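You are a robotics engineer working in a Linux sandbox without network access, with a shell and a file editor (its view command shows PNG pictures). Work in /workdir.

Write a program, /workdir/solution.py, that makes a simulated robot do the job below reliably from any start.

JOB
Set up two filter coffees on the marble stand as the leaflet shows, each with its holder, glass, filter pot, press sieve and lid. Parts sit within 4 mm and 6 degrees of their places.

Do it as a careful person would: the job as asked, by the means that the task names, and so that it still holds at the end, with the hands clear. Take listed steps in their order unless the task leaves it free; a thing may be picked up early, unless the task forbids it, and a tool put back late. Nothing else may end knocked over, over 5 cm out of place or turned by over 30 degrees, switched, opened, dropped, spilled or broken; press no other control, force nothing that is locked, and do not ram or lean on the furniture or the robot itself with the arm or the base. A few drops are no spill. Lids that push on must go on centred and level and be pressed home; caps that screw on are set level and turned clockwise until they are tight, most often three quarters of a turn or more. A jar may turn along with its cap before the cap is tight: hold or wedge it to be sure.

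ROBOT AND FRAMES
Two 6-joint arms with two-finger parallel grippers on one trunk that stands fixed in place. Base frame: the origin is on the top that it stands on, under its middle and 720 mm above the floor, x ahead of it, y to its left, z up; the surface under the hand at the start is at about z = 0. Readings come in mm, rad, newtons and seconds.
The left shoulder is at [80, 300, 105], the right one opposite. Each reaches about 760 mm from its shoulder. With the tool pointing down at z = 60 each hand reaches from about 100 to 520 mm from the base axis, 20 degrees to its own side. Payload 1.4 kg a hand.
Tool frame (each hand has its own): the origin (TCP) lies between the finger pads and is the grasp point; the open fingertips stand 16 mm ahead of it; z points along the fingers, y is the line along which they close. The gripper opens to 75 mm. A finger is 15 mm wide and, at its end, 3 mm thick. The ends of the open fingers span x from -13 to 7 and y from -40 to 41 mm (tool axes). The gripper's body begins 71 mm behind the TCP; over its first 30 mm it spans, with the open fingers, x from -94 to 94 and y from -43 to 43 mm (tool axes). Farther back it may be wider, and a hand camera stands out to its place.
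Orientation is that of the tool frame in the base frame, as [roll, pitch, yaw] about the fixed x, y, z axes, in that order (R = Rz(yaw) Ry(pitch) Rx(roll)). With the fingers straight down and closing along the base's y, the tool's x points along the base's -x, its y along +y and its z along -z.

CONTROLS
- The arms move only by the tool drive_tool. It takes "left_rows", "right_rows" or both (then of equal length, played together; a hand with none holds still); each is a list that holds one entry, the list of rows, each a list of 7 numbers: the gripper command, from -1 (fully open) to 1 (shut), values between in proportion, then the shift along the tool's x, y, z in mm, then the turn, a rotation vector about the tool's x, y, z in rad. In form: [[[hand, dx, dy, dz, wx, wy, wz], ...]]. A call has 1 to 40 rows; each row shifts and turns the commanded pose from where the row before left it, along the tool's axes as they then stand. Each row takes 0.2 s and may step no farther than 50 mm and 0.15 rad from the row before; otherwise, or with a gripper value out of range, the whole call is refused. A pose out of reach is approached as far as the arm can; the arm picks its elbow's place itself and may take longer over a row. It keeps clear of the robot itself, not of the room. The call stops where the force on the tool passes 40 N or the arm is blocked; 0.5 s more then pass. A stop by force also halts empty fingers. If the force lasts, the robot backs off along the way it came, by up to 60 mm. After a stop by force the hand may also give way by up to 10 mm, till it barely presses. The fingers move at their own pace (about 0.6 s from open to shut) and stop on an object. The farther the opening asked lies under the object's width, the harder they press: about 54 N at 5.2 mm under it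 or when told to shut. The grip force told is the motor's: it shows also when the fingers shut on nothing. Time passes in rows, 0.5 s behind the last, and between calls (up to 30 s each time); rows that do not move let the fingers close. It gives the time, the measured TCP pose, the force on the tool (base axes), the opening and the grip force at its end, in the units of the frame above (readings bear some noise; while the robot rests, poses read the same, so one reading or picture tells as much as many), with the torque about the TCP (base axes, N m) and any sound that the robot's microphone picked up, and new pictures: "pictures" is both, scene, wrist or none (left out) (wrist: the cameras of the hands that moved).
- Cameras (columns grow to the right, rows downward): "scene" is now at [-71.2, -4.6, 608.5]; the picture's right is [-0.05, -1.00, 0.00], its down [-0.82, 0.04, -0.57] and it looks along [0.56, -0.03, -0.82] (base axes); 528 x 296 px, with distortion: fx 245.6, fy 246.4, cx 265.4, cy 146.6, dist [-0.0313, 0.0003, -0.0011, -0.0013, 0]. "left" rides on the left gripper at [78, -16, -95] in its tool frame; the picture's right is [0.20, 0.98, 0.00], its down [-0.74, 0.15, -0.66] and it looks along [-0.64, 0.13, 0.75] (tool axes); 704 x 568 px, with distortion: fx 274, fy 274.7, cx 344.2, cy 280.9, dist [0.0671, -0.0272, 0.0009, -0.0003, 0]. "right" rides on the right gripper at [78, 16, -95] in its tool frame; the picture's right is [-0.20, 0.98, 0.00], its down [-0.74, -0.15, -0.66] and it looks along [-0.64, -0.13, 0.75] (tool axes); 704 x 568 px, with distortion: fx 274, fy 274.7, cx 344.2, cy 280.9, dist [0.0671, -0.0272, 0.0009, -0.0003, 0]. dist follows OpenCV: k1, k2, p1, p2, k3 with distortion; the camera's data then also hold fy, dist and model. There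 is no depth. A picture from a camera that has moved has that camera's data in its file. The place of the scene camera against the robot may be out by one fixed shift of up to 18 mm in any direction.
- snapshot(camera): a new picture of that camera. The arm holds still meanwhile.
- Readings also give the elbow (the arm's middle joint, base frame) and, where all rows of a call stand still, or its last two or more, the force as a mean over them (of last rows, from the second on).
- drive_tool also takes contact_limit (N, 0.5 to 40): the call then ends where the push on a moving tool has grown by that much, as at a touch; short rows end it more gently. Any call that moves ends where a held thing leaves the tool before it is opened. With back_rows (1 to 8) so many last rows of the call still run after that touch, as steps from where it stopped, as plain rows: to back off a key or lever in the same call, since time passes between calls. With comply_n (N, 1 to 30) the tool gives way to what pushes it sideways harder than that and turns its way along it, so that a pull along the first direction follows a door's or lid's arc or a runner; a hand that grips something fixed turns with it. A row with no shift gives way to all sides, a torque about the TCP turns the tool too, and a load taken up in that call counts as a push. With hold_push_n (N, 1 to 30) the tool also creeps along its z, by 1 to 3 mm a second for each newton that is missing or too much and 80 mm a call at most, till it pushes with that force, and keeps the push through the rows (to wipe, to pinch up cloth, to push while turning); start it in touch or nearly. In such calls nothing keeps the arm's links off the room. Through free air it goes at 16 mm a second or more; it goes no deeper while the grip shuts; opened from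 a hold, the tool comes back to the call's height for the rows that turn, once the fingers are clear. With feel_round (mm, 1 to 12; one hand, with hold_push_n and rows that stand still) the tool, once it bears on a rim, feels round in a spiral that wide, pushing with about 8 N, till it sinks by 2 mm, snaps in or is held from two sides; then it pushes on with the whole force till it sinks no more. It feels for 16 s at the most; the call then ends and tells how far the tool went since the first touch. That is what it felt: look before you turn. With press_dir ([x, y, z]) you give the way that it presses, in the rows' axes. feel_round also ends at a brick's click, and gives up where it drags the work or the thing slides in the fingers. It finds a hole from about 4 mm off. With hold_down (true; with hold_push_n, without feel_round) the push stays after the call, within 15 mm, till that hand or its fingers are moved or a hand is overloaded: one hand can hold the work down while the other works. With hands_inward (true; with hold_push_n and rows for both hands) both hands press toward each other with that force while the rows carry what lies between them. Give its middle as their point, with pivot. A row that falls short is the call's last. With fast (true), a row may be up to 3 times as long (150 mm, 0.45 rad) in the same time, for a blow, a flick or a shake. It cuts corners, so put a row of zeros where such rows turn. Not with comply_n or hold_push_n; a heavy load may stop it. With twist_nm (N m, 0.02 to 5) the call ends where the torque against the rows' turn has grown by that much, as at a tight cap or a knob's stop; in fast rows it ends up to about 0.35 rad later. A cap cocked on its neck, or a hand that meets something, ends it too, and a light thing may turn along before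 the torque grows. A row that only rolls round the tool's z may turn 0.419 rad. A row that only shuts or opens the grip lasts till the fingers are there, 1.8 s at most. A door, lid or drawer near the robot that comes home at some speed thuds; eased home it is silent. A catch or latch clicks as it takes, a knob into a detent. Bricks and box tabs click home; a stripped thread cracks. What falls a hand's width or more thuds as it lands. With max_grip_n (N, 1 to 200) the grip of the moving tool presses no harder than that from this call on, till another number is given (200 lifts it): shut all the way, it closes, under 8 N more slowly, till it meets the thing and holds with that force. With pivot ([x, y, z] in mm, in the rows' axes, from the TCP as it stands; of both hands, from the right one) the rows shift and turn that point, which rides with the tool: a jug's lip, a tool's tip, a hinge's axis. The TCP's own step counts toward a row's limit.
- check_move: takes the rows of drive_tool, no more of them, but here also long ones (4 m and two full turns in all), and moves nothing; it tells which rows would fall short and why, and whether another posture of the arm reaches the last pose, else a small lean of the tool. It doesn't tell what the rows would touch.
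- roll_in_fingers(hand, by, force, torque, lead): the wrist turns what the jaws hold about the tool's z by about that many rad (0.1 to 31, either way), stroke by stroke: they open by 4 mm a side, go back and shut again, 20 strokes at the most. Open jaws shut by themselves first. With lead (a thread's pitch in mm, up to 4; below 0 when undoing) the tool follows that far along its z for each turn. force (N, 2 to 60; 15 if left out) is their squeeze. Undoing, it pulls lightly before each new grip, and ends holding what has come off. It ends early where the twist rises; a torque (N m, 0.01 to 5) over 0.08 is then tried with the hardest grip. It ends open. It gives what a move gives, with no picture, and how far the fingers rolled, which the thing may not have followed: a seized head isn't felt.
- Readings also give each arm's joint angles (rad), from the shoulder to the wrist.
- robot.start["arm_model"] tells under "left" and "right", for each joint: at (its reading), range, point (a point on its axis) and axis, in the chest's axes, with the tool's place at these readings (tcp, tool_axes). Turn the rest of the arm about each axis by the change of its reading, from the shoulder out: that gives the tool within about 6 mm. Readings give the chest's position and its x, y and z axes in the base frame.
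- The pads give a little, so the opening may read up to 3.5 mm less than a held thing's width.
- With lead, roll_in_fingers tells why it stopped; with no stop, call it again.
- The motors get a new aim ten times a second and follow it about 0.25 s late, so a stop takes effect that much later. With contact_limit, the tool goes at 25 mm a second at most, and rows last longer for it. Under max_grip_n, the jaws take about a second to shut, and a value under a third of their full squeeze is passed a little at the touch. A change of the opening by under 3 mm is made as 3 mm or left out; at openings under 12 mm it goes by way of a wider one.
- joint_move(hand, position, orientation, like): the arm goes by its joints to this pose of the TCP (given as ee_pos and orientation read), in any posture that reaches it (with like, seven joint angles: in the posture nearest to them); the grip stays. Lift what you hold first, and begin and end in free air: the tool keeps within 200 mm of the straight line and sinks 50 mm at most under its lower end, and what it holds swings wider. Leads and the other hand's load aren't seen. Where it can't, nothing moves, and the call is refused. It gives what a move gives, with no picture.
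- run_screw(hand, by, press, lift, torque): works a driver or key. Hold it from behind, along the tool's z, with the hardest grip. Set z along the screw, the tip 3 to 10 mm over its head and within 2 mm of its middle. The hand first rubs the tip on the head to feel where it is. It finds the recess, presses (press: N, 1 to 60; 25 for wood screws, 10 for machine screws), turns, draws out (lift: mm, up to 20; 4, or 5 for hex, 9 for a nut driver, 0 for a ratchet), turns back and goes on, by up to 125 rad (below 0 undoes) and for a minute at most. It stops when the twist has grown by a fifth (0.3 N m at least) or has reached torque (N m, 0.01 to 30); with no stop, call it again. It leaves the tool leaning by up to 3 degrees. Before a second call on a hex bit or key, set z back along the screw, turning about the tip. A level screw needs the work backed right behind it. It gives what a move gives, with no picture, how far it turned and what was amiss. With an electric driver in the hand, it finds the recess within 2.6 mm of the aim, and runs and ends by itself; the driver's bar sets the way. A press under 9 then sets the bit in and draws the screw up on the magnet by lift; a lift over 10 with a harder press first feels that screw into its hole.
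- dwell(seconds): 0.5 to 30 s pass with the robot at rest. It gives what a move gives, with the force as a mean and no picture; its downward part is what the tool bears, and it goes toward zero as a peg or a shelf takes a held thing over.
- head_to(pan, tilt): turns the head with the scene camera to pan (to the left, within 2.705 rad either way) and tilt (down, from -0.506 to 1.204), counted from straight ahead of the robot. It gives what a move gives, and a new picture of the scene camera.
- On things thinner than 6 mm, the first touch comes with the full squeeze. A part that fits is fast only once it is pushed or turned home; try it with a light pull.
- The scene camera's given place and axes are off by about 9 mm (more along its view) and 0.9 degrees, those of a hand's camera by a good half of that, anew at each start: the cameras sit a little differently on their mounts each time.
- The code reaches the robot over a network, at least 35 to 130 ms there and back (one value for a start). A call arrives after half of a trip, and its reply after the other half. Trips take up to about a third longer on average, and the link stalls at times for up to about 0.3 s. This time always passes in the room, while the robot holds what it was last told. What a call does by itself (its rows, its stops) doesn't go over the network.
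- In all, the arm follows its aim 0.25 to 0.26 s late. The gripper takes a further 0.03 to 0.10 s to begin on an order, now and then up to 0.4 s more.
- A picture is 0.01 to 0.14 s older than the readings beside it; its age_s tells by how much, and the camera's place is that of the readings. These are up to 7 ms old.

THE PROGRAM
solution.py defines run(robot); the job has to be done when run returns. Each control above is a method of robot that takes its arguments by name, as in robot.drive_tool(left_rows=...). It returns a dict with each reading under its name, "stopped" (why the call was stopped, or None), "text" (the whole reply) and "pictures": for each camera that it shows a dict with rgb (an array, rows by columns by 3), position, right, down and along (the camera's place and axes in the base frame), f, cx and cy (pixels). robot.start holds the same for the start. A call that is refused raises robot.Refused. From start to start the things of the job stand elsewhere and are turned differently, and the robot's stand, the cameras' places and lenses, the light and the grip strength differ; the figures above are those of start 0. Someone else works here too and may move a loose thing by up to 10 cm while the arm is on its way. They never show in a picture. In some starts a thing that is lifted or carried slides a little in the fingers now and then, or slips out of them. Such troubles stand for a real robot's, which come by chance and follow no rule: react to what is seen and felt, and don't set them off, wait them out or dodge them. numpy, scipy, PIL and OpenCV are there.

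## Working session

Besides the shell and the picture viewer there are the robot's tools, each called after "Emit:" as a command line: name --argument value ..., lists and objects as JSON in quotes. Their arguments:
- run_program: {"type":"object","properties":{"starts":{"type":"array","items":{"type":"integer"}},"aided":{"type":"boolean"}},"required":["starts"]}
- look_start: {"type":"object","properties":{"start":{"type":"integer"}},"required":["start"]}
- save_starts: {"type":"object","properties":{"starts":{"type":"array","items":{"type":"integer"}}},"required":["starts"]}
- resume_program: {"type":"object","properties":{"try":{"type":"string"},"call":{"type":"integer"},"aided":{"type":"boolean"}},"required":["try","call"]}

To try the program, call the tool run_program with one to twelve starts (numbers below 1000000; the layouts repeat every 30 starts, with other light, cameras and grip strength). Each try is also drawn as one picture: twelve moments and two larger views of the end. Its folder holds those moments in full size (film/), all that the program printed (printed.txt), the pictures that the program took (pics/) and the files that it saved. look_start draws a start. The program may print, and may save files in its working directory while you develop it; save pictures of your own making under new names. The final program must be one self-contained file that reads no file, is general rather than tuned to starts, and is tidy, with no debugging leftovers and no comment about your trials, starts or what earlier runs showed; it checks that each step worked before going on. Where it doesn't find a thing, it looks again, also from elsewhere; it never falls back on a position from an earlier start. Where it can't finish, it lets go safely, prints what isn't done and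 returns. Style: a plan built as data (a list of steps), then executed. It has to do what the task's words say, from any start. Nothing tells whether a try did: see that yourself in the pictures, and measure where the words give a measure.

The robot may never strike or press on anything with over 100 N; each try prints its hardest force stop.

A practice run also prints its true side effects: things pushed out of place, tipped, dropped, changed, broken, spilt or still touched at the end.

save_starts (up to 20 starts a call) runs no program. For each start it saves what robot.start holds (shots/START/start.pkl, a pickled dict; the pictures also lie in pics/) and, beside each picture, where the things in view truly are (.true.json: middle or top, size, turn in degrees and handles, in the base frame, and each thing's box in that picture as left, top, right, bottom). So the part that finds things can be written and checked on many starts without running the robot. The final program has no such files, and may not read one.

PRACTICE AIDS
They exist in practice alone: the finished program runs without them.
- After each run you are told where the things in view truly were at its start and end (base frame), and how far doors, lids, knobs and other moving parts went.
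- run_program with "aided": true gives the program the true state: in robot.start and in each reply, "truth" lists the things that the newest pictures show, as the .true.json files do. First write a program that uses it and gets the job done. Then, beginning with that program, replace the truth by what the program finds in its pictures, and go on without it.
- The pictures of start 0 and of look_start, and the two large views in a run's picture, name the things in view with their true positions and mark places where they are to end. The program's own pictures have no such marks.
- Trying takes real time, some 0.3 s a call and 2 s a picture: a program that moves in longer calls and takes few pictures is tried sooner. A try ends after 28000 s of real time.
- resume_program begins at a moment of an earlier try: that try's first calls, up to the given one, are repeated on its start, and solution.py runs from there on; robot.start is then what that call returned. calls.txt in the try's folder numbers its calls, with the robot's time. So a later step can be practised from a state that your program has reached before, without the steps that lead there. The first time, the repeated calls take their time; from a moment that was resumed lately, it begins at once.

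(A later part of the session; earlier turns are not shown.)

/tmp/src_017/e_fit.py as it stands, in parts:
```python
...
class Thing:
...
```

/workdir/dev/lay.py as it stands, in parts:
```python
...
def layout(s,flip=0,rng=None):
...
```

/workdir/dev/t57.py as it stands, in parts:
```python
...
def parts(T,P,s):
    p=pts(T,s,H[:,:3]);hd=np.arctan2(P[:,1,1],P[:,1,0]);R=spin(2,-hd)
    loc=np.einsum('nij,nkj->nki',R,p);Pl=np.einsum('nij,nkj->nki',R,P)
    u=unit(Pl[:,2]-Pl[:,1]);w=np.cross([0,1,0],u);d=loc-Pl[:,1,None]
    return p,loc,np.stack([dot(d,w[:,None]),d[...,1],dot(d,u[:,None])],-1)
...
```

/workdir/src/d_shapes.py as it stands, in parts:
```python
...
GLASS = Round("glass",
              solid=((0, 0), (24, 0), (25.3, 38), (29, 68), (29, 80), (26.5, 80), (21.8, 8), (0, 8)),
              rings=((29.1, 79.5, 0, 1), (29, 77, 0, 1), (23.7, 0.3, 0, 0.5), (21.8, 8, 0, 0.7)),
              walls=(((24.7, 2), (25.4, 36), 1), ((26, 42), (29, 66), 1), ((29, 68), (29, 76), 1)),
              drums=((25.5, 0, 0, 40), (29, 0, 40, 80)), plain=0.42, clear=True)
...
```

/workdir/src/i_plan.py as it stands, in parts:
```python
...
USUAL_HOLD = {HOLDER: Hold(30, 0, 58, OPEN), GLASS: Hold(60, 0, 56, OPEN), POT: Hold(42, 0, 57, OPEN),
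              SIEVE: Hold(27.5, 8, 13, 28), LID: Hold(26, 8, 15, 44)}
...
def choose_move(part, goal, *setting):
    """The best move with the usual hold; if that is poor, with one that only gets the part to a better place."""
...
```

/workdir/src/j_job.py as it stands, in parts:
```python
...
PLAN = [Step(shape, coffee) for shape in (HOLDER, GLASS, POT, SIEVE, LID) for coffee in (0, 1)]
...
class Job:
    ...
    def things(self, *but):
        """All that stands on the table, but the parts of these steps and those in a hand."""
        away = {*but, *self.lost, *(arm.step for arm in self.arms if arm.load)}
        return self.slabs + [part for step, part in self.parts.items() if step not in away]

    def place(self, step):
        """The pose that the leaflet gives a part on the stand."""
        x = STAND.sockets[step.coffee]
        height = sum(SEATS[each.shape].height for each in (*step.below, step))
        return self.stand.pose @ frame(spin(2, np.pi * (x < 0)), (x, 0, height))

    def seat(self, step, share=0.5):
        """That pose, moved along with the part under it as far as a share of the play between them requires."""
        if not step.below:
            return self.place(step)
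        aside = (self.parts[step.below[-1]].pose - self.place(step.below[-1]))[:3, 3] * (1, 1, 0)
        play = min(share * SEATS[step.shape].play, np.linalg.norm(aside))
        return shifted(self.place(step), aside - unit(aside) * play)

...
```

```bash
cd /workdir && cat src/j_job.py
```

```text
# ---------------------------------------------------------------- the job

# Tool poses of the left hand: x, y, z (mm), heading, lean, roll (degrees). The right hand mirrors them.
SURVEY = [(120, 590, 170, 50, 20, 70), (230, 510, 160, 5, 15, 60), (320, 480, 140, -40, 40, 5),
          (420, 580, 150, -20, 30, 0), (380, 500, 170, -20, 50, 15), (360, 530, 160, 100, 20, -40),
          (410, 410, 180, 85, 45, -20), (380, 310, 190, 40, 15, -75), (370, 240, 150, 60, 40, -20),
          (220, 290, 210, -10, 45, 70), (120, 70, 160, -85, 55, -50), (240, 110, 150, -90, 50, 5),
          (350, 130, 160, -70, 5, 70)]
ACROSS = [(385, 50, 155, -25, 20, 15), (370, -110, 165, -70, 40, -25), (360, -230, 175, -45, 55, 10),
          (300, -100, 165, -20, 45, 30)]
SEARCH_SPOTS = list(itertools.product((210, 430), range(-500, 501, 250)))
LOOSE_THINGS = Thing(Slab("loose things", (520, 1500, 95)), frame(origin=(390, 0, 0)))
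LEAFLET_RANGE = Thing(Slab("leaflet's range", (200, 900, 300)), frame(origin=(600, 0, 0)))
MIDDLE_WALL = Thing(Slab("between the arms", (2000, 40, 900)), np.eye(4))
OVER_SEAT = Slab("over a seat", (110, 110, 95))


@dataclass(frozen=True)
class Step:
    """One part of one coffee, put in its place."""
    shape: Round
    coffee: int

    def __str__(self):
        return f"the {HANDS[self.coffee]} coffee's {self.shape.name}"

    @property
    def below(self):
        """The steps whose parts carry this one, lowest first."""
        base = Step(SEATS[self.shape].base, self.coffee)
        return [] if base.shape is STAND else [*base.below, base]


PLAN = [Step(shape, coffee) for shape in (HOLDER, GLASS, POT, SIEVE, LID) for coffee in (0, 1)]
ATTEMPTS = 24
ALLOWED_SHIFT, ALLOWED_TURN = 4.0, 6 * DEG
STILL_GOOD = 0.92       # the share of these that passes where another try isn't worth it
SLIDES = ((2.5, 0), (6, 5), (9, 18))    # by how much (mm) a held part may have slid, and how far outward
PRESS = 9.0             # how far (mm) the command leads a part that is pressed down
TOUCH = 2.0             # the same for a part that is as deep as it should be


class Job:
    """What is known of the table, and the skills that carry out the steps."""

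    def __init__(self, robot):
        self.rig = Rig(robot)
        self.arms = self.rig.arms
        self.slabs = []                             # leaflet, stand, left and right board
        self.parts = {}                             # step -> where its part was last seen
        self.lost = set(PLAN)                       # steps whose part has to be looked for
        self.done = set()
        self.tries = dict.fromkeys(PLAN, 0)
        self.shunned = {step: [] for step in PLAN}  # grasps that led to trouble

    @property
    def stand(self):
        return self.slabs[1]

    def things(self, *but):
        """All that stands on the table, but the parts of these steps and those in a hand."""
        away = {*but, *self.lost, *(arm.step for arm in self.arms if arm.load)}
        return self.slabs + [part for step, part in self.parts.items() if step not in away]

    def place(self, step):
        """The pose that the leaflet gives a part on the stand."""
        x = STAND.sockets[step.coffee]
        height = sum(SEATS[each.shape].height for each in (*step.below, step))
        return self.stand.pose @ frame(spin(2, np.pi * (x < 0)), (x, 0, height))

    def seat(self, step, share=0.5):
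        """That pose, moved along with the part under it as far as a share of the play between them requires."""
        if not step.below:
            return self.place(step)
        aside = (self.parts[step.below[-1]].pose - self.place(step.below[-1]))[:3, 3] * (1, 1, 0)
        play = min(share * SEATS[step.shape].play, np.linalg.norm(aside))
        return shifted(self.place(step), aside - unit(aside) * play)

    def misfit(self, step):
        """How far a part is from its place, as a share of what is allowed."""
        part, place = self.parts[step], Thing(step.shape, self.place(step))
        turned = gap(part.pose, place.pose)[1] if step.shape.wire else part.tilt
        return max(np.linalg.norm(part.middle - place.middle) / ALLOWED_SHIFT, turned / ALLOWED_TURN)

    def is_seated(self, step):
        return np.linalg.norm((self.parts[step].pose - self.place(step))[:3, 3]) < 20

    def lose(self, step):
        """Notes that a part has to be looked for, and so have those that it carried."""
        gone = {step} | {each for each in self.done if step in each.below}
        self.lost |= gone
        self.done -= gone

    # ------------------------------------------------------------ getting about

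    def space(self, arm, extra=(), sweep=()):
        """The room for an arm, while the other one stays put or goes through some postures."""
        return Space(arm, [*self.things(), *extra], arm_balls(arm.other, [arm.other.q, *sweep]), arm.opening, arm.load)

    def travel(self, arm, goals, extra=(), look=False):
        """Takes an arm to the first of some postures that it finds a free way to."""
        space = self.space(arm, extra)
        for goal in goals:
            for level in ([False] if not arm.load else [True] if arm.load.shape is POT else [True, False]):
                legs = space.route(arm.q, goal, level)
                if legs:
                    arm.bias = np.zeros(6)
                    views = self.rig.drive({arm: legs}, 25 if arm.load else 35, look)
                    self.rig.check_free(arm)
                    return views
        raise Trouble(f"the {arm.hand} arm finds no free way")

    def park(self, arm, extra=()):
        goal = posture(arm, *PARKED)
        if joint_travel(arm.q, goal) > 25 and not arm.load:
            self.travel(arm, [goal], extra)

    def draw_off(self, arm, direction, least):
        """Moves a hand straight on in a direction, by at least so far if it can, until it is clear of things."""
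        distances = np.arange(5, 90, 5)
        q, spare = arm.solve(shifted(arm.pose, np.outer(distances, direction)))
        worth = np.minimum(self.space(arm).room(q), TRAVEL_ROOM) + np.minimum(distances, least)
        worth[np.minimum.accumulate(spare) < 0.01] = -np.inf
        if np.isfinite(worth.max()):
            self.rig.slide(arm, arm.chain(q[worth.argmax()])[0], 10)

    # ------------------------------------------------------------ looking

    def survey(self):
        """Calibrates arms and cameras on the room, and finds the stand and the parts."""
        for arm in self.arms:
            arm.adjust(ARM_USUAL)
        self.rig.drive({arm: [arm.q - np.outer((0, 0.15), np.eye(6)[1])] for arm in self.arms})
        views = []
        for pose in SURVEY:
            moves = {arm: Space(arm, [LOOSE_THINGS, LEAFLET_RANGE, MIDDLE_WALL]).route(arm.q, posture(arm, *pose))
                     for arm in self.arms}
            if any(moves.values()):
                views += self.rig.drive({arm: legs for arm, legs in moves.items() if legs}, look=True)
        unknown = [LOOSE_THINGS, LEAFLET_RANGE]
        for arm in self.arms:
            self.park(arm.other, unknown)
            for pose in ACROSS:
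                with suppress(Trouble):
                    views += self.travel(arm, [posture(arm, *pose)], unknown, look=True)
        self.park(self.arms[-1], unknown)
        pairs = calibrate(views, self.arms)
        self.slabs = find_slabs(views)
        align(views, np.geomspace(5, 0.9, 14), self.slabs[1:], [LYING_FLAT] * 3, pairs, self.arms)
        say('slabs', *[f'{s.score:.2f}' for s in self.slabs[1:]], 'matches', sum(len(p[2]) for p in pairs))  #dev
        self.face_stand()
        self.seek(views, AREA)
        case('survey', None, views, self)  #dev

    def face_stand(self):
        """Gives each coffee the socket on its own side."""
        ends = carry(self.stand.pose, np.outer(STAND.sockets, (1, 0, 0)))
        reach = [[np.linalg.norm((end - arm.base)[:2]) for end in ends] for arm in self.arms]
        if max(reach[0][0], reach[1][1]) > max(reach[0][1], reach[1][0]):
            self.stand.pose = self.stand.pose @ frame(spin(2, np.pi))

    def seek(self, views, area, any_way=False, margin=0):
        """Finds lost parts in an area and gives them to the steps, the left ones to the left coffee."""
        taken = [thing for thing in self.things() if thing.shape is not BOARD] + fixtures(self.arms)
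        found = find_parts(views, [step.shape for step in self.lost], area, self.slabs[1:], taken, any_way, margin)
        for part in sorted(found, key=lambda part: -abs(part.middle[1] - self.stand.middle[1])):
            side = int(part.middle[1] < self.stand.middle[1])
            step = min((step for step in self.lost if step.shape is part.shape), key=lambda step: step.coffee != side)
            self.parts[step] = part
            self.lost.remove(step)
            say(f'found {step} {part.score:.2f} {part.middle} tilt {part.tilt/DEG:.0f}')  #dev

    def look_around(self, point, danger=(), count=6):
        """Views of the surroundings of a point from several sides, taken by the empty hands."""
        views, danger = [], [LOOSE_THINGS, *danger, *(self.parts[step] for step in self.lost & set(self.parts))]
        for arm in sorted(self.arms, key=lambda arm: np.linalg.norm(point - arm.base)):
            with suppress(Trouble):
                self.park(arm.other, danger)
            options = [] if arm.load else viewpoints(self.space(arm, danger), point, (260, 320, 400))
            for _ in range(count - 2):
                if len(options) and len(views) < count:
                    with suppress(Trouble):
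                        views += self.travel(arm, options[:4], danger, look=True)
                    eyes = (arm.chain(options)[0] @ arm.mount)[:, :3, 3]
                    options = options[np.linalg.norm(eyes - (arm.pose @ arm.mount)[:3, 3], axis=1) > 130]
        return views

    def locate(self, step):
        """Looks for a part in its seat if it was last seen there, then round that place, then all over the table."""
        last, seat = [self.parts[step].middle[:2]] if step in self.parts else [], self.place(step)
        if last and np.linalg.norm(last[0] - seat[:2, 3]) < 60 and self.done >= set(step.below):
            views = self.look_around(seat[:3, 3] + step.shape.height * UP, [Thing(OVER_SEAT, seat)], 4)
            part = track(Thing(step.shape, seat), views, ASKEW, self.things())
            say(f'   in seat? {part.score:.2f} {strain(part.pose,seat)*SC}')  #dev
            if part.score > step.shape.plain + 0.05:
                self.parts[step] = part
                self.lost.remove(step)
                return self.inspect(step, views)
        hint = last[0] if last else self.slabs[2 + step.coffee].middle[:2]
        spots, views = [tuple(hint), *sorted(SEARCH_SPOTS, key=lambda spot: np.linalg.norm(spot - hint))], {}
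        for margin, (x, y) in itertools.product((0.08, 0), spots):
            if (x, y) not in views:
                views[x, y] = self.look_around(np.array([x, y, 30]))
            self.seek(views[x, y], ((x - 160, x + 160), (y - 160, y + 160)), True, margin)
            case('locate', step, views[x, y], self)  #dev
            if step not in self.lost:
                return None
        raise Trouble(f"{step} is not to be found")

    def locate_stand(self):
        """Finds the stand anew, with what is on it."""
        before = self.stand.pose
        views = self.look_around(self.stand.middle)
        yaws = np.arctan2(before[1, 0], before[0, 0]) + np.arange(-90, 90, 2) * DEG
        pose, = find_outlines(views, STAND, yaws, 1, self.slabs[:1])
        stand = refine(Thing(STAND, pose), views, (5, 3, 2, 1), LYING_FLAT, self.things()[2:])
        say(f'   stand {stand.score:.2f} {strain(stand.pose,before)*SC}')  #dev
        if stand.score > STAND.plain:
            self.stand.pose = stand.pose
            self.ride_along(before, ())

    def ride_along(self, before, but):
        """Moves the parts on the stand, but some, as the stand has moved."""
        for step in self.done:
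            if step not in but:
                self.parts[step].pose = self.stand.pose @ inverse(before) @ self.parts[step].pose

    def sight(self, step, views):
        """Fits a resting part anew in some views; one that they don't show counts as lost."""
        part, give = settled(self.parts[step], (0, BOARD.height, self.place(step)[2, 3]))
        part = track(part, views, give, self.things(step))
        say(f'   sight {step.shape.name} {part.score:.2f} moved {part.middle-self.parts[step].middle} tilt {part.tilt/DEG:.1f}')  #dev
        if not part.is_seen(self.parts[step]):
            case('unseen', step, views, self)  #dev
            self.lose(step)
            raise Trouble(f"{step} is not where it was")
        self.parts[step] = part
        case('sight', step, views, self)  #dev
        return part

    def measure_on_stand(self, step, part, give, views):
        """A part measured against the stand and the parts that are to carry it, if these are still there."""
        before, bases = self.stand.pose, [self.stand] + [self.parts[each] for each in step.below]
        poses = [b.pose for b in (part, *bases)]  #dev
        part = measure(part, give, bases, views, self.things(step))
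        say('   fit', *[f'| {b.shape.name} {b.score:.2f} {np.round(strain(b.pose,p)[:3],1)}' for b,p in zip((part,*bases),poses)])  #dev
        self.ride_along(before, (*step.below, step))
        if self.stand.score < STAND.plain:
            self.locate_stand()
            raise Trouble("the stand is not where it was")
        if not bases[-1].is_seen(bases[-1]):
            self.lose(step.below[-1])
            raise Trouble(f"{step.below[-1]} is not where it was")
        return part

    def inspect(self, step, views, limit=None):
        """Counts a step as done if the views show its part in its place, and undoes those under it that aren't."""
        self.done.discard(step)
        part = self.measure_on_stand(step, self.parts[step], LEANING * 1.5, views)
        if not part.is_seen(self.parts[step]):
            case('unseen', step, views, self)  #dev
            self.lose(step)
            raise Trouble(f"{step} is not to be seen in its seat")
        self.parts[step] = part
        say(f'   placed {self.misfit(step):.2f} {strain(part.pose,self.place(step))*SC} below {[round(float(self.misfit(s)),2) for s in step.below]}')  #dev
        case('placed', step, views, self)  #dev
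        if step.shape in (SIEVE, LID) and self.misfit(step.below[-1]) > STILL_GOOD + 0.08 * (step.shape is LID):
            self.done.discard(step.below[-1])
        if self.misfit(step) > (limit or min(SEATS[step.shape].near_enough + 0.04 * self.tries[step], STILL_GOOD)):
            raise Trouble(f"{step} is not exactly in its place")
        self.parts[step] = settled(part, [self.place(step)[2, 3]], 1.5)[0]
        self.done.add(step)

    # ------------------------------------------------------------ taking

    def take(self, step, arm, hold, grasp):
        """Comes to a part, looking twice on the way, grips it and lifts it clear."""
        def aim(views):
            before, part = self.parts[step], self.sight(step, views)
            if (gap(part.pose, before.pose)[1] > 0.5
                    or not ease(arm, hold, (part.pose @ grasp)[None], part, self.things(step), 25, 2)[0]):
                raise Trouble(f"{step} can't be taken this way")
            return part.pose @ grasp

        self.park(arm.other)
        self.rig.grip(arm, hold.opening)
        tool = aim(self.travel(arm, [arm.solve(backed(self.parts[step].pose @ grasp, BACK_OFF))[0]], look=True))
        tool = aim(self.rig.slide(arm, backed(tool, 0.5 * BACK_OFF), look=True))
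        self.rig.steer(arm, backed(tool, 0.4 * BACK_OFF))
        self.rig.slide(arm, backed(tool, 4), 10)
        self.rig.settle(arm, tool, 1.3, 3)
        self.rig.grip(arm, 0)
        say(f'   gripped {arm.opening} {self.rig.reply[arm.hand+"_gripper_force"]} miss {strain(tool,arm.pose)[:3]}')  #dev
        if abs(arm.opening - hold.width) > 4:
            self.lose(step)
            raise Trouble(f"the fingers missed {step}")
        arm.load, arm.step, arm.hold = gripped(step.shape, hold, inverse(arm.pose) @ self.parts[step].pose), step, hold
        self.done.discard(step)
        self.draw_off(arm, UP, 20 + SEATS[step.shape].insertion * self.is_seated(step))

    # ------------------------------------------------------------ putting

    def holds(self, arm, goal, rise):
        """Tool poses that put the held part at a goal, best first, and the ease of the best."""
        load = arm.load
        upright = goal[2, 2] > 0.99 and not load.shape.wire
        spins = frame(spin(2, [0] if load.shape.wire else np.arange(0, 360, 5 if upright else 2) * DEG))
        tools = goal @ spins @ inverse(load.pose)
        worth = ease(arm, arm.hold, tools, Thing(load.shape, goal), self.things(), rise, 2)
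        return tools[np.argsort(-worth)[:np.count_nonzero(worth)]], worth.max()

    def bring(self, arm, goal, insertion):
        """Carries the held part over a goal, and brings the other hand's camera to watch from the side."""
        tools, _ = self.holds(arm, goal, insertion + HOVER)
        self.park(arm.other)
        q, spare = arm.solve(shifted(tools[::3][:4, None], np.outer(insertion + HOVER + np.array([16, 8, 0]), UP)))
        self.travel(arm, q[spare > (0.04, 0.04, -1)])
        tool, point = tool_for(arm, goal), goal[:3, 3] + (insertion + 10) * UP
        sweep = arm.solve(np.array([shifted(tool, -PRESS * UP), backed(tool, 0.7 * BACK_OFF)]))[0]
        options = viewpoints(self.space(arm.other, sweep=sweep), point, (170, 200, 240, 300, 380),
                             (arm.pose @ arm.mount)[:3, 3] - point)
        with suppress(Trouble):
            self.travel(arm.other, options[:6])

    def gauge(self, arm, on_stand):
        """Measures in both hands' pictures how the part lies in the fingers.

        Returns how far (mm) it lies from where it was thought to, or None if it can't be made out."""
        views, fits = self.rig.look(*self.arms), []
        for slide, outward in SLIDES:
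            guess = Thing(arm.load.shape, backed(arm.pose, -outward) @ arm.load.pose)
            give = leeway_in_hand(arm, slide)
            fits.append(self.measure_on_stand(arm.step, guess, give, views) if on_stand
                        else measure(guess, give, [], views, self.things()))
            say(f'   gauge {fits[-1].score:.2f} slid {strain(inverse(arm.pose)@fits[-1].pose,arm.load.pose)*SC}')  #dev
            if fits[-1].score > guess.shape.plain + 0.12:
                break
        held = fits[np.argmax([fit.score - 0.03 * k for k, fit in enumerate(fits)])]
        thought = Thing(held.shape, arm.pose @ arm.load.pose)
        self.parts[arm.step] = held  #dev
        if not held.is_seen(thought):
            case('gauge', arm.step, views, self)  #dev
            return None
        distance, angle = gap(held.pose, thought.pose)
        arm.load = Thing(held.shape, inverse(arm.pose) @ held.pose)
        case('gauge', arm.step, views, self)  #dev
        return distance + angle * held.shape.radius

    def approach(self, arm, goal, height, within):
        """Steers the held part to a height over a goal; returns the tool pose for the goal."""
        tool = tool_for(arm, goal)
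        if (gap(arm.pose, tool)[1] > 0.3
                or not ease(arm, arm.hold, tool[None], Thing(arm.load.shape, goal), self.things(), height, 3)[0]):
            raise Trouble(f"{arm.step} can't be put down as it is held")
        if gap(arm.pose, shifted(tool, height * UP))[0] > 8:
            self.rig.steer(arm, shifted(tool, (height + 7) * UP))
        self.rig.settle(arm, shifted(tool, height * UP), within)
        return tool

    def lower(self, arm, tool, insertion, lightly=False):
        """Lowers the held part until it presses on something; tells how far above its goal it stays.

        Pressing makes the arm give way sideways, so a light touch will do where the part is home."""
        height, miss = insertion + 2.5, np.zeros(6)
        while miss[2] > -(TOUCH if lightly and height - miss[2] < 1 else PRESS) and height > -2 * PRESS:
            height -= 5 if 7 < height < insertion - 3 or (height < 0 and not lightly) else 2.5
            miss = self.rig.steer(arm, shifted(tool, height * UP), 0.5 * np.array([1, 1, 0, 0, 0, 0]) * (miss[2] > -4))
            say(f'      down {height} {miss*SC} F {self.rig.reply[arm.hand+"_ft_force"]}')  #dev
        height -= miss[2]
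        if miss[2] < -4:
            self.rig.steer(arm, shifted(tool, (height - 1) * UP), np.zeros(6))
        say(f'   lowered to {height:.1f}')  #dev
        return height

    def release(self, arm):
        """Opens the fingers, at first only so far that the part can't roll off, and draws them back."""
        self.parts[arm.step], arm.load = Thing(arm.load.shape, arm.pose @ arm.load.pose), None
        if self.parts[arm.step].tilt > 0.5:
            self.rig.grip(arm, arm.hold.width + 6)
            self.rig.relax(arm)
        self.rig.grip(arm, arm.hold.opening)
        self.draw_off(arm, -arm.pose[:3, 2], 45)

    def put_aside(self, arm, goal):
        """Sets the held part down at a stopover."""
        step = arm.step
        self.bring(arm, goal, 0)
        self.gauge(arm, False)
        self.lower(arm, self.approach(arm, goal, 4, 2), 0)
        self.release(arm)
        self.parts[step] = Thing(step.shape, shifted(self.parts[step].pose, (goal - self.parts[step].pose)[2, 3] * UP))
        self.sight(step, self.rig.look(*self.arms))

    def put_home(self, arm):
        """Puts the held part into its seat, and checks that it sits in its place."""
        step, insertion = arm.step, SEATS[arm.step.shape].insertion
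        self.bring(arm, self.seat(step), insertion)
        if self.gauge(arm, True) is None and self.tries[step] < ATTEMPTS / 3:
            raise Trouble(f"{step} is not to be made out in the fingers")
        self.approach(arm, self.seat(step), insertion + 7, 1.5)
        for _ in range(3):
            surprise = self.gauge(arm, True)
            tool = self.approach(arm, self.seat(step), insertion + 3, 0.7)
            if surprise is None or surprise < 3:
                break
        height = self.lower(arm, tool, insertion, lightly=True)
        if height > 4:
            raise Trouble(f"{step} did not go down into its seat")
        self.rig.settle(arm, shifted(tool_for(arm, self.seat(step, 1)), (height + 0.5) * UP), 0.8, 3)
        self.release(arm)
        self.inspect(step, self.rig.look(*self.arms))

    def set_down(self, arm):
        """Gets rid of the held part at the stopover that is easiest as it is held."""
        held = Thing(arm.load.shape, arm.pose @ arm.load.pose)
        poses = stopover_poses(held, self.things(), self.arms, np.random.default_rng(self.tries[arm.step]), 25)
        worth = [self.holds(arm, pose, HOVER)[1] * (2 + pose[2, 2]) for pose in poses]
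        if not any(worth):
            raise Trouble(f"there is nowhere to set {arm.step} down")
        self.put_aside(arm, poses[np.argmax(worth)])

    # ------------------------------------------------------------ carrying out the plan

    def work_on(self, step):
        """One move towards the end of a step."""
        for arm in self.arms:
            if arm.load:
                fits = arm.step == step and self.holds(arm, self.seat(step), SEATS[step.shape].insertion + HOVER)[1]
                return self.put_home(arm) if fits and self.tries[step] % 4 else self.set_down(arm)
        if self.lost:
            return self.locate(min(self.lost, key=PLAN.index))
        in_the_way = [each for each in PLAN[PLAN.index(step) + 1:] if each.coffee == step.coffee and self.is_seated(each)]
        return self.move(in_the_way[-1], None) if in_the_way else self.move(step, self.seat(step))

    def move(self, step, goal):
        """Takes a part to its seat or a stopover on the way there; without a goal, to a stopover."""
        part = self.parts[step]
        move = choose_move(part, goal, self.things(step), self.arms, self.shunned[step])
        if not move.worth:
            self.lose(step)
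            raise Trouble(f"no hand can move {step}")
        self.shunned[step].append((move.arm, part.pose @ move.grasp))
        self.take(step, move.arm, move.hold, move.grasp)
        self.shunned[step].pop()
        return self.put_home(move.arm) if move.end is goal else self.put_aside(move.arm, move.end)

    def review(self):
        """A last look at both coffees; what has been disturbed since it was placed is no longer done."""
        views = self.look_around(self.stand.middle + 100 * UP, count=4)
        for step in PLAN[:2] + PLAN[-2:]:
            self.inspect(step, views, 1)

    def recover(self):
        """After trouble: notes a part that has left the fingers, and takes the hands out of tight spots."""
        for arm in self.arms:
            if arm.has_lost_load:
                self.parts[arm.step] = Thing(arm.load.shape, arm.pose @ arm.load.pose)
                self.lose(arm.step)
                arm.load = None
        for arm in self.arms:
            with suppress(Trouble):
                if arm.load:
                    self.draw_off(arm, UP, 5)
                elif arm.wanted_opening == 0 or self.space(arm, [LOOSE_THINGS]).room(arm.q) < 0:
                    self.rig.grip(arm, max(arm.wanted_opening, min(arm.opening + 20, OPEN)))
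                    self.draw_off(arm, -arm.pose[:3, 2], 40)

    def attempt(self, action, *arguments):
        """Tells whether an action went without trouble; if not, recovers from that."""
        try:
            action(*arguments)
        except Trouble as trouble:
            print(f"{str(trouble).capitalize()}.")
            say('!!', trouble)  #dev
            dump(self)  #dev
            self.recover()
            return False
        return True

    def carry_out(self, plan):
        """Works on the first step that isn't done, until all are or one has used up its attempts."""
        for _ in range(3):
            while step := next((step for step in plan if step not in self.done), None):
                if self.tries[step] == ATTEMPTS:
                    return
                self.tries[step] += 1
                say(f'{step} try {self.tries[step]}')  #dev
                self.attempt(self.work_on, step)
            if self.attempt(self.review) and len(self.done) == len(plan):
                return

    def let_go(self, arm):
        """Lowers the held part where it is, until something carries it, and releases it."""
        held = Thing(arm.load.shape, arm.pose @ arm.load.pose)
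        self.lower(arm, shifted(arm.pose, -held.pose[2, 3] * UP), held.pose[2, 3])
        self.release(arm)

    def stand_back(self):
        """Puts down what is still held and takes both hands away."""
        for arm in self.arms:
            for action in (self.set_down, self.set_down, self.let_go):
                if arm.load:
                    self.attempt(action, arm)
        for arm in self.arms:
            self.attempt(self.park, arm)


def run(robot):
    job = Job(robot)
    try:
        job.survey()
        job.carry_out(PLAN)
    except (Trouble, robot.Refused) as trouble:
        print(f"Giving up: {trouble}")
    job.stand_back()
    left = [str(step) for step in PLAN if step not in job.done]
    print(f"Not in place: {', '.join(left)}." if left else "Both filter coffees are set up.")
```

```bash
cd /workdir && cat dev/lay.py dev/logged.py dev/t60.py dev/t53.py; cat src/f_room.py src/g_rig.py
```

```text
exec(open('/workdir/dev/cs.py').read())
def truth_of(s):
    T={}
    for f in glob.glob(f'/workdir/shots/{s}/pics/*.true.json'):
        d=json.load(open(f)); d=d if isinstance(d,list) else d.get('things',d)
        for o in d: T[o['name'],tuple(np.round(o.get('centre',o.get('top'))))]=o
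    return list(T.values())
def layout(s,flip=0,rng=None):
    T=truth_of(s);J=Job(Fake(pickle.load(open(f'/workdir/shots/{s}/start.pkl','rb'))))
    for a in J.arms: a.adjust(ARM_USUAL);a.motors=posture(a,*PARKED)
    lf=[o for o in T if 'leaf' in o['name']] or [dict(centre=[610,-100 if s==9 else 0,133],yaw=-90)]
    o=lf[0];J.slabs=[Thing(LEAFLET,frame(spin(2,(o['yaw']+90)*DEG),o['centre'])@frame(spin(1,-LEAFLET_LEAN),(-29,0,0)))]
    o=[o for o in T if 'stand' in o['name']][0];J.slabs.append(Thing(STAND,frame(spin(2,o['yaw']*DEG),[*o['centre'][:2],0])))
    for n in ('left','right'):
        o=[o for o in T if n in o['name']][0];J.slabs.append(Thing(BOARD,frame(spin(2,(o['yaw']+90)*DEG),[*o['centre'][:2],0])))
    J.face_stand()
    for n,sh in NAMES.items():
        if sh is STAND: continue
        for k,o in enumerate(sorted([o for o in T if o['name']==n],key=lambda o:-o['centre'][1])):
            c=np.array(o['centre'],float);t=o['tilt']*DEG
            if t>1: R=spin(2,(o['yaw']+90+180*flip)*DEG)@spin(1,rests(sh)[1][0])
            else:
                b=min(J.slabs[2:],key=lambda b:np.linalg.norm(b.middle-c));l=carry(inverse(b.pose),c[None])[0];e=np.abs(l[:2])-(140,120)
                out=b.pose[:3,e.argmax()]*np.sign(l[e.argmax()]);R=swing(UP,np.cos(t)*UP+np.sin(t)*out+1e-9)@spin(2,o['yaw']*DEG)
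            J.parts[Step(sh,int(c[1]<0))]=Thing(sh,frame(R,c)@frame(origin=-np.array([9.8*(sh is HOLDER),0,dict(holder=24,glass=40,pot=29,sieve=17,lid=16)[sh.name]])))
    J.lost=set();return J


import pickle,time,traceback
np.set_printoptions(precision=2,suppress=True,linewidth=200)
class Logged:
    def __init__(s,robot):
        s._r=robot;s.start=robot.start;s.Refused=robot.Refused;s._f=open('log.pkl','wb');s.n=0;s.pics=0;s.wait=0;s.keep(robot.start,None)
    def keep(s,r,call):
        d=dict(r);d['call']=call
        d['pictures']={c:{**{k:v for k,v in p.items() if k!='rgb'},'png':cv2.imencode('.png',np.ascontiguousarray(p['rgb']),[cv2.IMWRITE_PNG_COMPRESSION,1])[1]} for c,p in (r.get('pictures') or {}).items()}
        s.pics+=len(d['pictures']);pickle.dump(d,s._f);s._f.flush()
    def __getattr__(s,name):
        def f(**kw):
            t=time.time();r=getattr(s._r,name)(**kw);s.wait+=time.time()-t;s.n+=1;s.keep(r,(name,kw));return r
        return f
_run=run
def run(robot):
    global ROBOT
    R=ROBOT=Logged(robot);t=time.time();c=time.process_time()
    try: _run(R)
    except Exception: print(traceback.format_exc())
    print(f'calls {R.n} pics {R.pics} wall {time.time()-t:.0f} robot {R.wait:.0f} cpu {time.process_time()-c:.0f} mem {__import__("resource").getrusage(0).ru_maxrss>>10}')
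SC=np.array([1,1,1,1/DEG,1/DEG,1/DEG])
_notes=open('notes.txt','w')
def say(*a,level=1): print(f'[{ROBOT.n}]',*a,file=_notes,flush=True)
_cases=open('cases.pkl','wb')
_init=View.__init__
def _v(self,*a): _init(self,*a);self.call=ROBOT.n
View.__init__=_v
def case(kind,step,views,job):
    pickle.dump(dict(kind=kind,step=step and PLAN.index(step),call=ROBOT.n,views=[(v.call,v.arm.hand,v.play) for v in views],errors=[a.errors for a in job.arms],mounts=[a.given_mount for a in job.arms],
        slabs=[(s.pose,s.score) for s in job.slabs],parts={PLAN.index(s):(p.pose,p.score) for s,p in job.parts.items() if s not in job.lost},
        done=[PLAN.index(s) for s in job.done],tools=[a.pose for a in job.arms],loads=[a.load and a.load.pose for a in job.arms]),_cases);_cases.flush()
def dump(job): case('trouble',next((a.step for a in job.arms if a.load),None),[],job)
# holder and lid near the arm's foot
exec(open('/workdir/dev/lay.py').read())
NOTE=[]
def say(*a): NOTE.append(' '.join(map(str,a)))
rng=np.random.default_rng(int(sys.argv[1]))
R=Run('019_start25');J=job_at(R,68);st=Step(HOLDER,1)
for a in J.arms: a.motors=posture(a,*PARKED)
def show(P,st):
    t=time.time();NOTE.clear();m=choose_move(P,J.seat(st) if not st.below else J.place(st),J.things(st),J.arms,[]);print(P.shape.name,P.middle[:2].round(),f'yaw {np.arctan2(*P.pose[1::-1,0])/DEG:.0f}',[n.split()[1]+n.split()[2][0]+n.split()[4] for n in NOTE],m.hold.aside,f'{time.time()-t:.0f}s',flush=True)
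show(J.parts[st],st)
for k in range(14):
    sh=(HOLDER,HOLDER,LID)[k%3]
    show(Thing(sh,frame(spin(2,rng.uniform(-1.7,1.7)),[rng.uniform(128,150),rng.uniform(-400,-200),0])),Step(sh,1)) if sh is HOLDER else None
# movement of leaflet, boards and stand in aided runs
exec(open('/workdir/dev/cs.py').read())
for n in sys.argv[1:]:
    L=stream(f'{n}/log.pkl');last={};out=[]
    for i,d in enumerate(L):
        for o in d.get('truth') or []:
            if any(w in o['name'] for w in ('leaf','board','stand')):
                c=np.array(o['centre'])
                if o['name'] in last and np.linalg.norm(c-last[o['name']][1])>1.5: out.append(f"{o['name'][:18]} calls {last[o['name']][0]}-{i} by {np.linalg.norm(c-last[o['name']][1]):.0f}")
                last[o['name']]=(i,c)
    print(n,'leaflet last seen at call',last.get('filter coffee leaflet',[None])[0],'of',len(L),out)


# ---------------------------------------------------------------- keeping clear of things

FINGER_BALLS = np.array([(x, r, z, r) for xs, z, r in (
    ((-3.5, 4.5), 14, 2), ((-8, -1, 4.5), 7, 2.7), ((-14, -5, 3.5), -2, 3.5), ((-22, -9, 2), -14, 5),
    ((-14, 3.5), -8, 3.5), ((-27, 1), -23, 6.5), ((-36, -17, -1), -33, 8.5), ((-50,), -45, 10),
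    ((-72, -28, -4), -57, 11.5)) for x in xs] + [(x, y, -57, 5) for x in (-89, 3) for y in (5, 19)])
BODY_BALLS = np.array([(x, y, -88, 22) for x in (-78, -45, -12) for y in (-28, 0, 28)]
                      + [(-44, 0, z, 36) for z in (-120, -150, -180, -210)]
                      + [(92, -19, -111, 25), (62, -14, -117, 13), (38, -11, -121, 13), (14, -8, -124, 13)])
POLE = Slab("pole", (90, 90, 700))
ARM_FOOT = Slab("arm's foot", (72, 214, 59))
TRAVEL_ROOM = 15.0
ARM_ROOM = 30.0         # what the robot itself keeps free between its arms
PARKED = (170, 480, 215, 55, 35, 0)


def posture(arm, x, y, z, heading, lean, roll):
    """Joint angles for a pose (mm, degrees) of the left hand, or for its mirror image."""
    return arm.solve(frame(tool_axes(arm.side * heading * DEG, lean * DEG, arm.side * roll * DEG),
                           (x, arm.side * y, z)))[0]


def fixtures(arms):
    """The parts of the robot that stand on the table."""
    return [Thing(POLE, np.eye(4)), *(Thing(ARM_FOOT, frame(origin=arm.base * (1, 1, 0))) for arm in arms)]


def placed_balls(pose, balls):
    radii = np.broadcast_to(balls[:, 3:], pose.shape[:-2] + (len(balls), 1))
    return np.concatenate([carry(pose, balls[:, :3]), radii], -1)


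def hand_balls(arm, opening, load=None):
    """Balls (x, y, z, radius) in the tool frame that fill the gripper and what it holds, also if that slides."""
    finger = FINGER_BALLS + (0, opening / 2, 0, 0)
    held = [placed_balls(shifted(load.pose, slide * UP), load.shape.balls) for slide in (0, 15) if load]
    return np.vstack([finger, finger * (1, -1, 1, 1), BODY_BALLS * (1, arm.side, 1, 1), *held])


def link_balls(points, first, last, radius):
    """Balls along the links from one joint to another."""
    share = np.linspace(0, 1, 7)[:, None]
    centres = np.concatenate([points[..., i, None, :] * (1 - share) + points[..., i + 1, None, :] * share
                              for i in range(first, last)], -2)
    return np.concatenate([centres, np.full(centres.shape[:-1] + (1,), radius)], -1)


def arm_balls(arm, postures):
    """Balls that fill an arm and what it holds in each of some postures."""
    tool, points, _ = arm.chain(postures)
    return np.concatenate([placed_balls(tool, hand_balls(arm, arm.opening, arm.load)),
                           link_balls(points, 0, 4, 46), link_balls(points - 45 * UP, 0, 1, 55)], -2).reshape(-1, 4)


def ball_gap(a, b):
    """The least distance between two sets of balls."""
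    square = (dot(a[..., :3], a[..., :3])[..., :, None] + dot(b[..., :3], b[..., :3])[..., None, :]
              - 2 * a[..., :3] @ np.swapaxes(b[..., :3], -1, -2))
    return (np.sqrt(np.maximum(square, 0)) - a[..., :, None, 3] - b[..., None, :, 3]).min((-1, -2))


def thing_gap(things, balls):
    """The least distance of balls (..., n, 4) from things."""
    least = np.full(balls.shape[:-2], 99.0)
    for thing in things:
        x, y, z = np.moveaxis(carry(inverse(thing.pose), balls[..., :3]), -1, 0)
        for cx, cy, cz, half_x, half_y, half_z, rounding, bore in thing.shape.blocks:
            wide, deep, high = np.abs(x - cx) - half_x, np.abs(y - cy) - half_y, np.abs(z - cz) - half_z
            aside = np.sqrt(np.maximum(wide, 0) ** 2 + np.maximum(deep, 0) ** 2) - rounding
            if bore:
                aside = np.maximum(aside, bore - rounding - aside)
            inside = np.minimum(np.maximum(np.minimum(np.maximum(wide, deep), 0) + aside, high), 0)
            distance = np.sqrt(np.maximum(aside, 0) ** 2 + np.maximum(high, 0) ** 2) + inside
            least = np.minimum(least, (distance - balls[..., 3]).min(-1))
    return least


class Space:
    """The room that one arm has among things, the table, the robot and perhaps balls for the other arm."""

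    def __init__(self, arm, things, other=None, opening=None, load=None):
        self.arm, self.other = arm, other
        self.things = [*things, *fixtures((arm, arm.other))]
        self.hand = hand_balls(arm, arm.opening if opening is None else opening, load)

    def room(self, q):
        """The least clearance (mm) at joint angles of shape (..., 6)."""
        return in_blocks(self.clearance, 40, q.reshape(-1, 6)).reshape(q.shape[:-1])

    def clearance(self, q):
        tool, points, axes = self.arm.chain(q)
        hand = placed_balls(tool, self.hand)
        whole = np.concatenate([hand, link_balls(points, 2, 4, 50)], -2)
        upper_arm = np.concatenate([link_balls(points, 0, 1, 50), link_balls(points, 1, 2, 39)], -2)
        least = np.minimum((whole[..., 2] - whole[..., 3]).min(-1), thing_gap(self.things, whole))
        least = np.minimum(least, ball_gap(hand, upper_arm))
        least = np.minimum(least, dot(carry(tool, self.arm.hub)[:, 0] - self.arm.base, np.cross(axes[:, 1], UP)) - 25)
        if self.other is not None:
            least = np.minimum(least, ball_gap(whole, self.other) - ARM_ROOM)
        return least

    def leg(self, a, b, level):
        """Joint angles from a to b, if they are in reach; a level leg is straight for the tool."""
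        if not level:
            return np.linspace(a, b, 2 + int(joint_travel(a, b) / 12))
        q, spare = self.arm.solve(straight(self.arm.chain(a)[0], self.arm.chain(b)[0], 12, 0.08))
        return np.vstack([a, q]) if spare.min() > 0 and np.abs(np.diff(q, axis=0)).max(initial=0) < 0.5 else None

    def waypoints(self, a, b, level):
        """Roomy postures that a way from a to b might lead through: over both ends, and scattered."""
        rng, count = np.random.default_rng(0), 1200
        share, scatter = rng.uniform(0, 1, (count, 1)), rng.uniform(0.1, 1, (count, 1))
        start, end = self.arm.chain(a)[0], self.arm.chain(b)[0]
        over, spare = self.arm.solve(shifted(np.array([start, end])[:, None], np.outer((30, 60, 100, 150), UP)))
        if level:
            places = start[:3, 3] + share * (end - start)[:3, 3] + scatter * rng.normal((0, 0, 90), (130, 130, 60), (count, 3))
            axes = np.where(share[..., None] < 0.5, start[:3, :3], end[:3, :3])
            q, inside = self.arm.solve(frame(spin(2, rng.normal(0, 0.8, count)) @ axes, places))
        else:
            q = a + share * (b - a) + scatter * rng.normal((0, -0.3, -0.1, 0, 0, 0), (0.5, 0.5, 0.5, 0.5, 0.4, 0.5), (count, 6))
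            inside = np.minimum(np.minimum(q - self.arm.limits[:, 0], self.arm.limits[:, 1] - q).min(1), q[:, 2] - 0.55)
        q = q[inside > 0.05][:500]
        q = q[self.room(q) > TRAVEL_ROOM + 8]
        q = q[np.argsort(joint_travel(a, q) + joint_travel(q, b))]
        return np.vstack([over[spare > 0.03], q[:25], q[25::1 + len(q) // 50]])

    def route(self, start, goal, level=False):
        """Legs of joint angles that lead from start to goal with room to spare, or None."""
        ends = [(q, min(TRAVEL_ROOM, self.room(q) - 1)) for q in (start, goal)]

        @lru_cache(None)
        def free_leg(a, b):
            leg = self.leg(nodes[a], nodes[b], level)
            if leg is None:
                return None
            needed = np.minimum(*(least + 0.1 * joint_travel(leg, q) for q, least in ends)).clip(max=TRAVEL_ROOM)
            return leg if all(np.all(self.room(leg[k::3]) >= needed[k::3]) for k in (1, 2, 0)) else None

        nodes = np.array([start, goal])
        if free_leg(0, 1) is not None:
            return [free_leg(0, 1)]
        nodes = np.vstack([nodes, self.waypoints(start, goal, level)])
        cost = joint_travel(nodes[:, None], nodes) + 80
        for _ in range(500):
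            before, path = dijkstra(cost, indices=0, return_predecessors=True)[1], [1]
            while path[0] > 0:
                path.insert(0, before[path[0]])
            if path[0] < 0:
                break
            links = list(zip(path, path[1:]))
            blocked = next((link for link in links[-1:] + links if free_leg(*link) is None), None)
            if not blocked:
                return [free_leg(*link) for link in links]
            cost[blocked] = cost[blocked[::-1]] = np.inf
        return None


def joint_travel(a, b):
    """Roughly how far (mm) the hand moves between two postures."""
    return np.linalg.norm((a - b) * (420, 420, 380, 220, 170, 110), axis=-1)


# ---------------------------------------------------------------- moving the robot

GRIP_FORCE = 20
BIAS_LIMIT = np.array([15, 15, 15, 0.07, 0.07, 0.07])


class Trouble(Exception):
    """A step that did not work out."""


class Rig:
    """Moves the arms along joint paths and keeps track of where they are."""

    def __init__(self, robot):
        self.robot = robot
        self.arms = [Arm(hand, robot.start) for hand in HANDS]
        self.arms[0].other, self.arms[1].other = self.arms[::-1]
        self.reply = robot.start

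    def rows(self, arm, legs, pace):
        """Rows that ease the commanded pose along each leg of joint angles."""
        rows = []
        for leg in legs:
            along = np.r_[0, np.cumsum(joint_travel(leg[1:], leg[:-1]) + 1e-6)]
            time = np.linspace(0, 1, 2 + int(1.25 * along[-1] / pace))[1:]
            marks = along[-1] * (time + time * time * (3 - 2 * time)) / 2
            q = np.column_stack([np.interp(marks, along, column) for column in leg.T])
            for command in arm.command(q):
                for pose in straight(arm.aim, command, 45, 0.14):
                    step, arm.aim = inverse(arm.aim) @ pose, pose
                    rows.append([*step[:3, 3], *turn_vector(step[:3, :3])])
        return rows

    def drive(self, moves, pace=35, look=False):
        """Plays {arm: legs} together. Returns the views of these arms' cameras, if asked to look."""
        rows = {arm: self.rows(arm, legs, pace) for arm, legs in moves.items()}
        length = max(map(len, rows.values())) + 1
        for arm, own in rows.items():
            own += [[0] * 6] * (length - len(own))
            rows[arm] = [[1 - 2 * arm.wanted_opening / OPEN, *map(float, row)] for row in own]
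        for first in range(0, length, 40):
            self.reply = self.robot.drive_tool(
                **{arm.hand + "_rows": [own[first:first + 40]] for arm, own in rows.items()},
                pictures="wrist" if look and first + 40 >= length else "none", max_grip_n=GRIP_FORCE)
            for arm in self.arms:
                arm.note(self.reply)
            if self.reply["stopped"] or any("out of reach" in key for key in self.reply):
                for arm in moves:
                    arm.aim, arm.bias = arm.read_pose(self.reply), np.zeros(6)
                raise Trouble(f"a move was cut short: {self.reply['stopped'] or 'out of reach'}")
            if any(arm.has_lost_load for arm in self.arms):
                raise Trouble("a part has slipped out of the fingers")
        return [View(self.reply["pictures"][arm.hand], arm) for arm in moves if look]

    def look(self, *arms):
        return self.drive({arm: [] for arm in arms}, look=True)

    def relax(self, arm):
        """Takes the command back to where the tool is."""
        self.drive({arm: [np.array([arm.q] * 2)]})

    def check_free(self, arm):
        """The joints are soft: a tool that lags far behind its command has met something."""
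        lag = strain(arm.aim, arm.read_pose(self.reply))
        if lag[2] < (-10 if self.reply[arm.hand + "_ft_force"][2] > 4 else -18) or np.linalg.norm(lag[:2]) > 16:
            arm.bias = np.zeros(6)
            self.relax(arm)
            raise Trouble(f"the {arm.hand} hand has met something")

    def slide(self, arm, pose, pace=15, look=False):
        """Moves the tool straight to a pose."""
        q, spare = arm.solve(np.concatenate([arm.pose[None], straight(arm.pose, pose, 10)]))
        if spare[1:].min() < -0.02:
            raise Trouble("a straight move leads out of reach")
        views = self.drive({arm: [q]}, pace, look)
        self.check_free(arm)
        return views

    def steer(self, arm, pose, share=(0.8, 0.8, 0.8, 0.5, 0.5, 0.5)):
        """Moves the tool to a nearby pose, and takes a share of what it misses into the next commands."""
        self.drive({arm: [np.array([arm.solve(pose)[0]] * 2)]})
        miss = strain(pose, arm.pose)
        arm.bias = np.clip(arm.bias + miss * share, -BIAS_LIMIT, BIAS_LIMIT)
        return miss

    def settle(self, arm, pose, within, tries=5):
        """Steers the tool until it stands within a distance (mm) of a pose, twice as much in height."""
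        for _ in range(tries):
            miss = self.steer(arm, pose)
            say(f'      steer {miss*SC}')  #dev
            self.check_free(arm)
            if np.linalg.norm(miss[:3] / (1, 1, 2)) < within:
                break

    def grip(self, arm, opening):
        if opening != arm.wanted_opening:
            arm.wanted_opening = opening
            self.drive({arm: []})
```

```bash
cd /workdir && cat > dev/t47.py <<'EOF'
exec(open('/workdir/dev/lay.py').read())
NOTE=[]
def say(*a): NOTE.append(' '.join(map(str,a)))
for s in map(int,sys.argv[1:]):
  for flip in (0,1):
    J=layout(s,flip);out=[];t0=time.time()
    if flip and not any(p.tilt>1 for p in J.parts.values()): continue
    for st in PLAN:
        w=[]
        for n in range(4):
            if (flip and st.shape is not GLASS) or st not in J.parts: break
            g=J.seat(st);m=choose_move(J.parts[st],g,J.things(st),J.arms,[])
            w.append(f'{m.worth:.2f}'[1:]+m.arm.hand[0]+('' if m.hold is USUAL_HOLD[st.shape] else '*'))
            if not m.worth: w.append('FAIL');break
            if m.end is g: break
            J.parts[st]=Thing(st.shape,m.end)
        J.parts[st]=Thing(st.shape,J.place(st));out.append('>'.join(w))
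    print(s,flip,' | '.join(o for o in out if o),f'{time.time()-t0:.0f}s',flush=True)
EOF
nproc; export OMP_NUM_THREADS=1; (seq 0 29 | xargs -P $(nproc) -n 3 timeout 560 python dev/t47.py) 2>&1 | sort -n
```

```text
2
0 0 .44l | .65r | .92l | .92r | .93l | .93r | .43r | .46r | .82l | .82r 4s
1 0 .63r | .92l | .57r | .93l | .93l | .39l | .37r | .70r | .82l 4s
1 1 .92l | .51r 1s
2 0 .58l | .53r | .37l>.79l | .92r | .93l | .93l | .46l | .39r | .78r | .82l 14s
2 1 .45l>.92l | .92r 10s
3 0 .58l | .62r | .92l | .52r | .93l | .93r | .46l | .45r | .83l | .82l 5s
3 1 .92l | .55r 1s
4 0 .53l | .38r>.63r | .92l | .36r | .93l | .92r | .39l | .38r | .83r | .82r 19s
4 1 .92l | .31r>.51r 11s
5 0 .60l | .56r | .27l>.52l | .37r>.64r | .93l | .90r | .41l | .37r | .82l | .82l 29s
5 1 .66l | .73r 1s
6 0 .69r | .45r | .92l | .92r | .93l | .93r | .47r | .46r | .82r | .73l 6s
7 0 .63l | .65l | .71l | .27r>.92r | .93l | .90r | .46l | .39r | .83r | .82l 16s
7 1 .33l>.66l | .24r*>.39r>.69r 41s
8 0 .57l | .59l | .76l | .92r | .93l | .93r | .46l | .47r | .83l | .82r 5s
8 1 .36l>.65l | .92r 12s
9 0 .67r | .59r | .69l | .92r | .93r | .93r | .39r | .46r | .82l | .83r 5s
9 1 .37l>.66l | .92r 12s
10 0 .52l | .64r | .92l | .92r | .93l | .93r | .46l | .46r | .83l | .83l 5s
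11 0 .65l | .62r | .51l | .92r | .93l | .93r | .38l | .46r | .79r | .83r 5s
11 1 .42l>.81l | .92r 13s
12 0 .67l | .57r | .92l | .45r>.92r | .93l | .93r | .46l | .45r | .83l | .83r 15s
12 1 .92l | .34r>.57l 11s
13 0 .61r | .92l | .92r | .93l | .93r | .45l | .46r | .82r | .78l 4s
14 0 .61l | .63r | .92l | .92r | .93l | .93r | .39l | .46r | .83l | .83r 5s
15 0 .65l | .49r | .92l | .92r | .93l | .93r | .46l | .39r | .82l | .82r 4s
16 0 .62l | .64r | .92l | .73r | .93l | .93l | .46l | .39r | .83l | .82r 4s
16 1 .92l | .38r 1s
17 0 .63r | .35l>.62r | .92l | .92r | .93l | .93r | .46l | .38r | .83l | .82l 18s
18 0 .56l | .61r | .74l | .35r>.76r | .93l | .90r | .44l | .38r | .83r | .82l 13s
18 1 .35l>.59l | .59r 9s
19 0 .60r | .67r | .89l | .92r | .93l | .93r | .28l>.46r | .46r | .82l | .83r 7s
20 0 .53l | .59r | .89l | .92r | .93l | .93r | .37l | .45r | .82r | .83l 5s
21 0 .63r | .62r | .66l | .92r | .93l | .93r | .46l | .46r | .83l | .72l 5s
21 1 .71l | .92r 1s
22 0 .62r | .60r | .92l | .92r | .93l | .93r | .46l | .46r | .66r | .83r 5s
23 0 .63l | .63r | .77l | .92r | .93l | .93l | .45l | .46l | .55l | .83r 5s
23 1 .38l | .92r 1s
24 0 .63l | .59r | .92l | .92r | .93l | .93l | .47l | .45r | .82l | .83r 4s
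25 0 .61l | .36l>.62l | .35l>.66l | .92r | .93l | .90r | .45r | .39r | .82r | .82r 28s
25 1 .74l | .92r 1s
26 0 .60l | .62r | .92l | .32r>.53r | .93l | .93r | .41l | .46r | .82l | .82r 16s
26 1 .92l | .71r 1s
27 0 .58l | .62r | .92l | .92r | .93l | .93r | .46l | .47r | .82r | .81l 5s
28 0 .58l | .67r | .91l | .92r | .93l | .93r | .46l | .39r | .83l | .78l 5s
29 0 .57l | .63l | .35l>.58r | .50r | .93l | .93r | .46l | .47r | .82r | .83r 17s
29 1 .66l | .35r>.64r 12s
```

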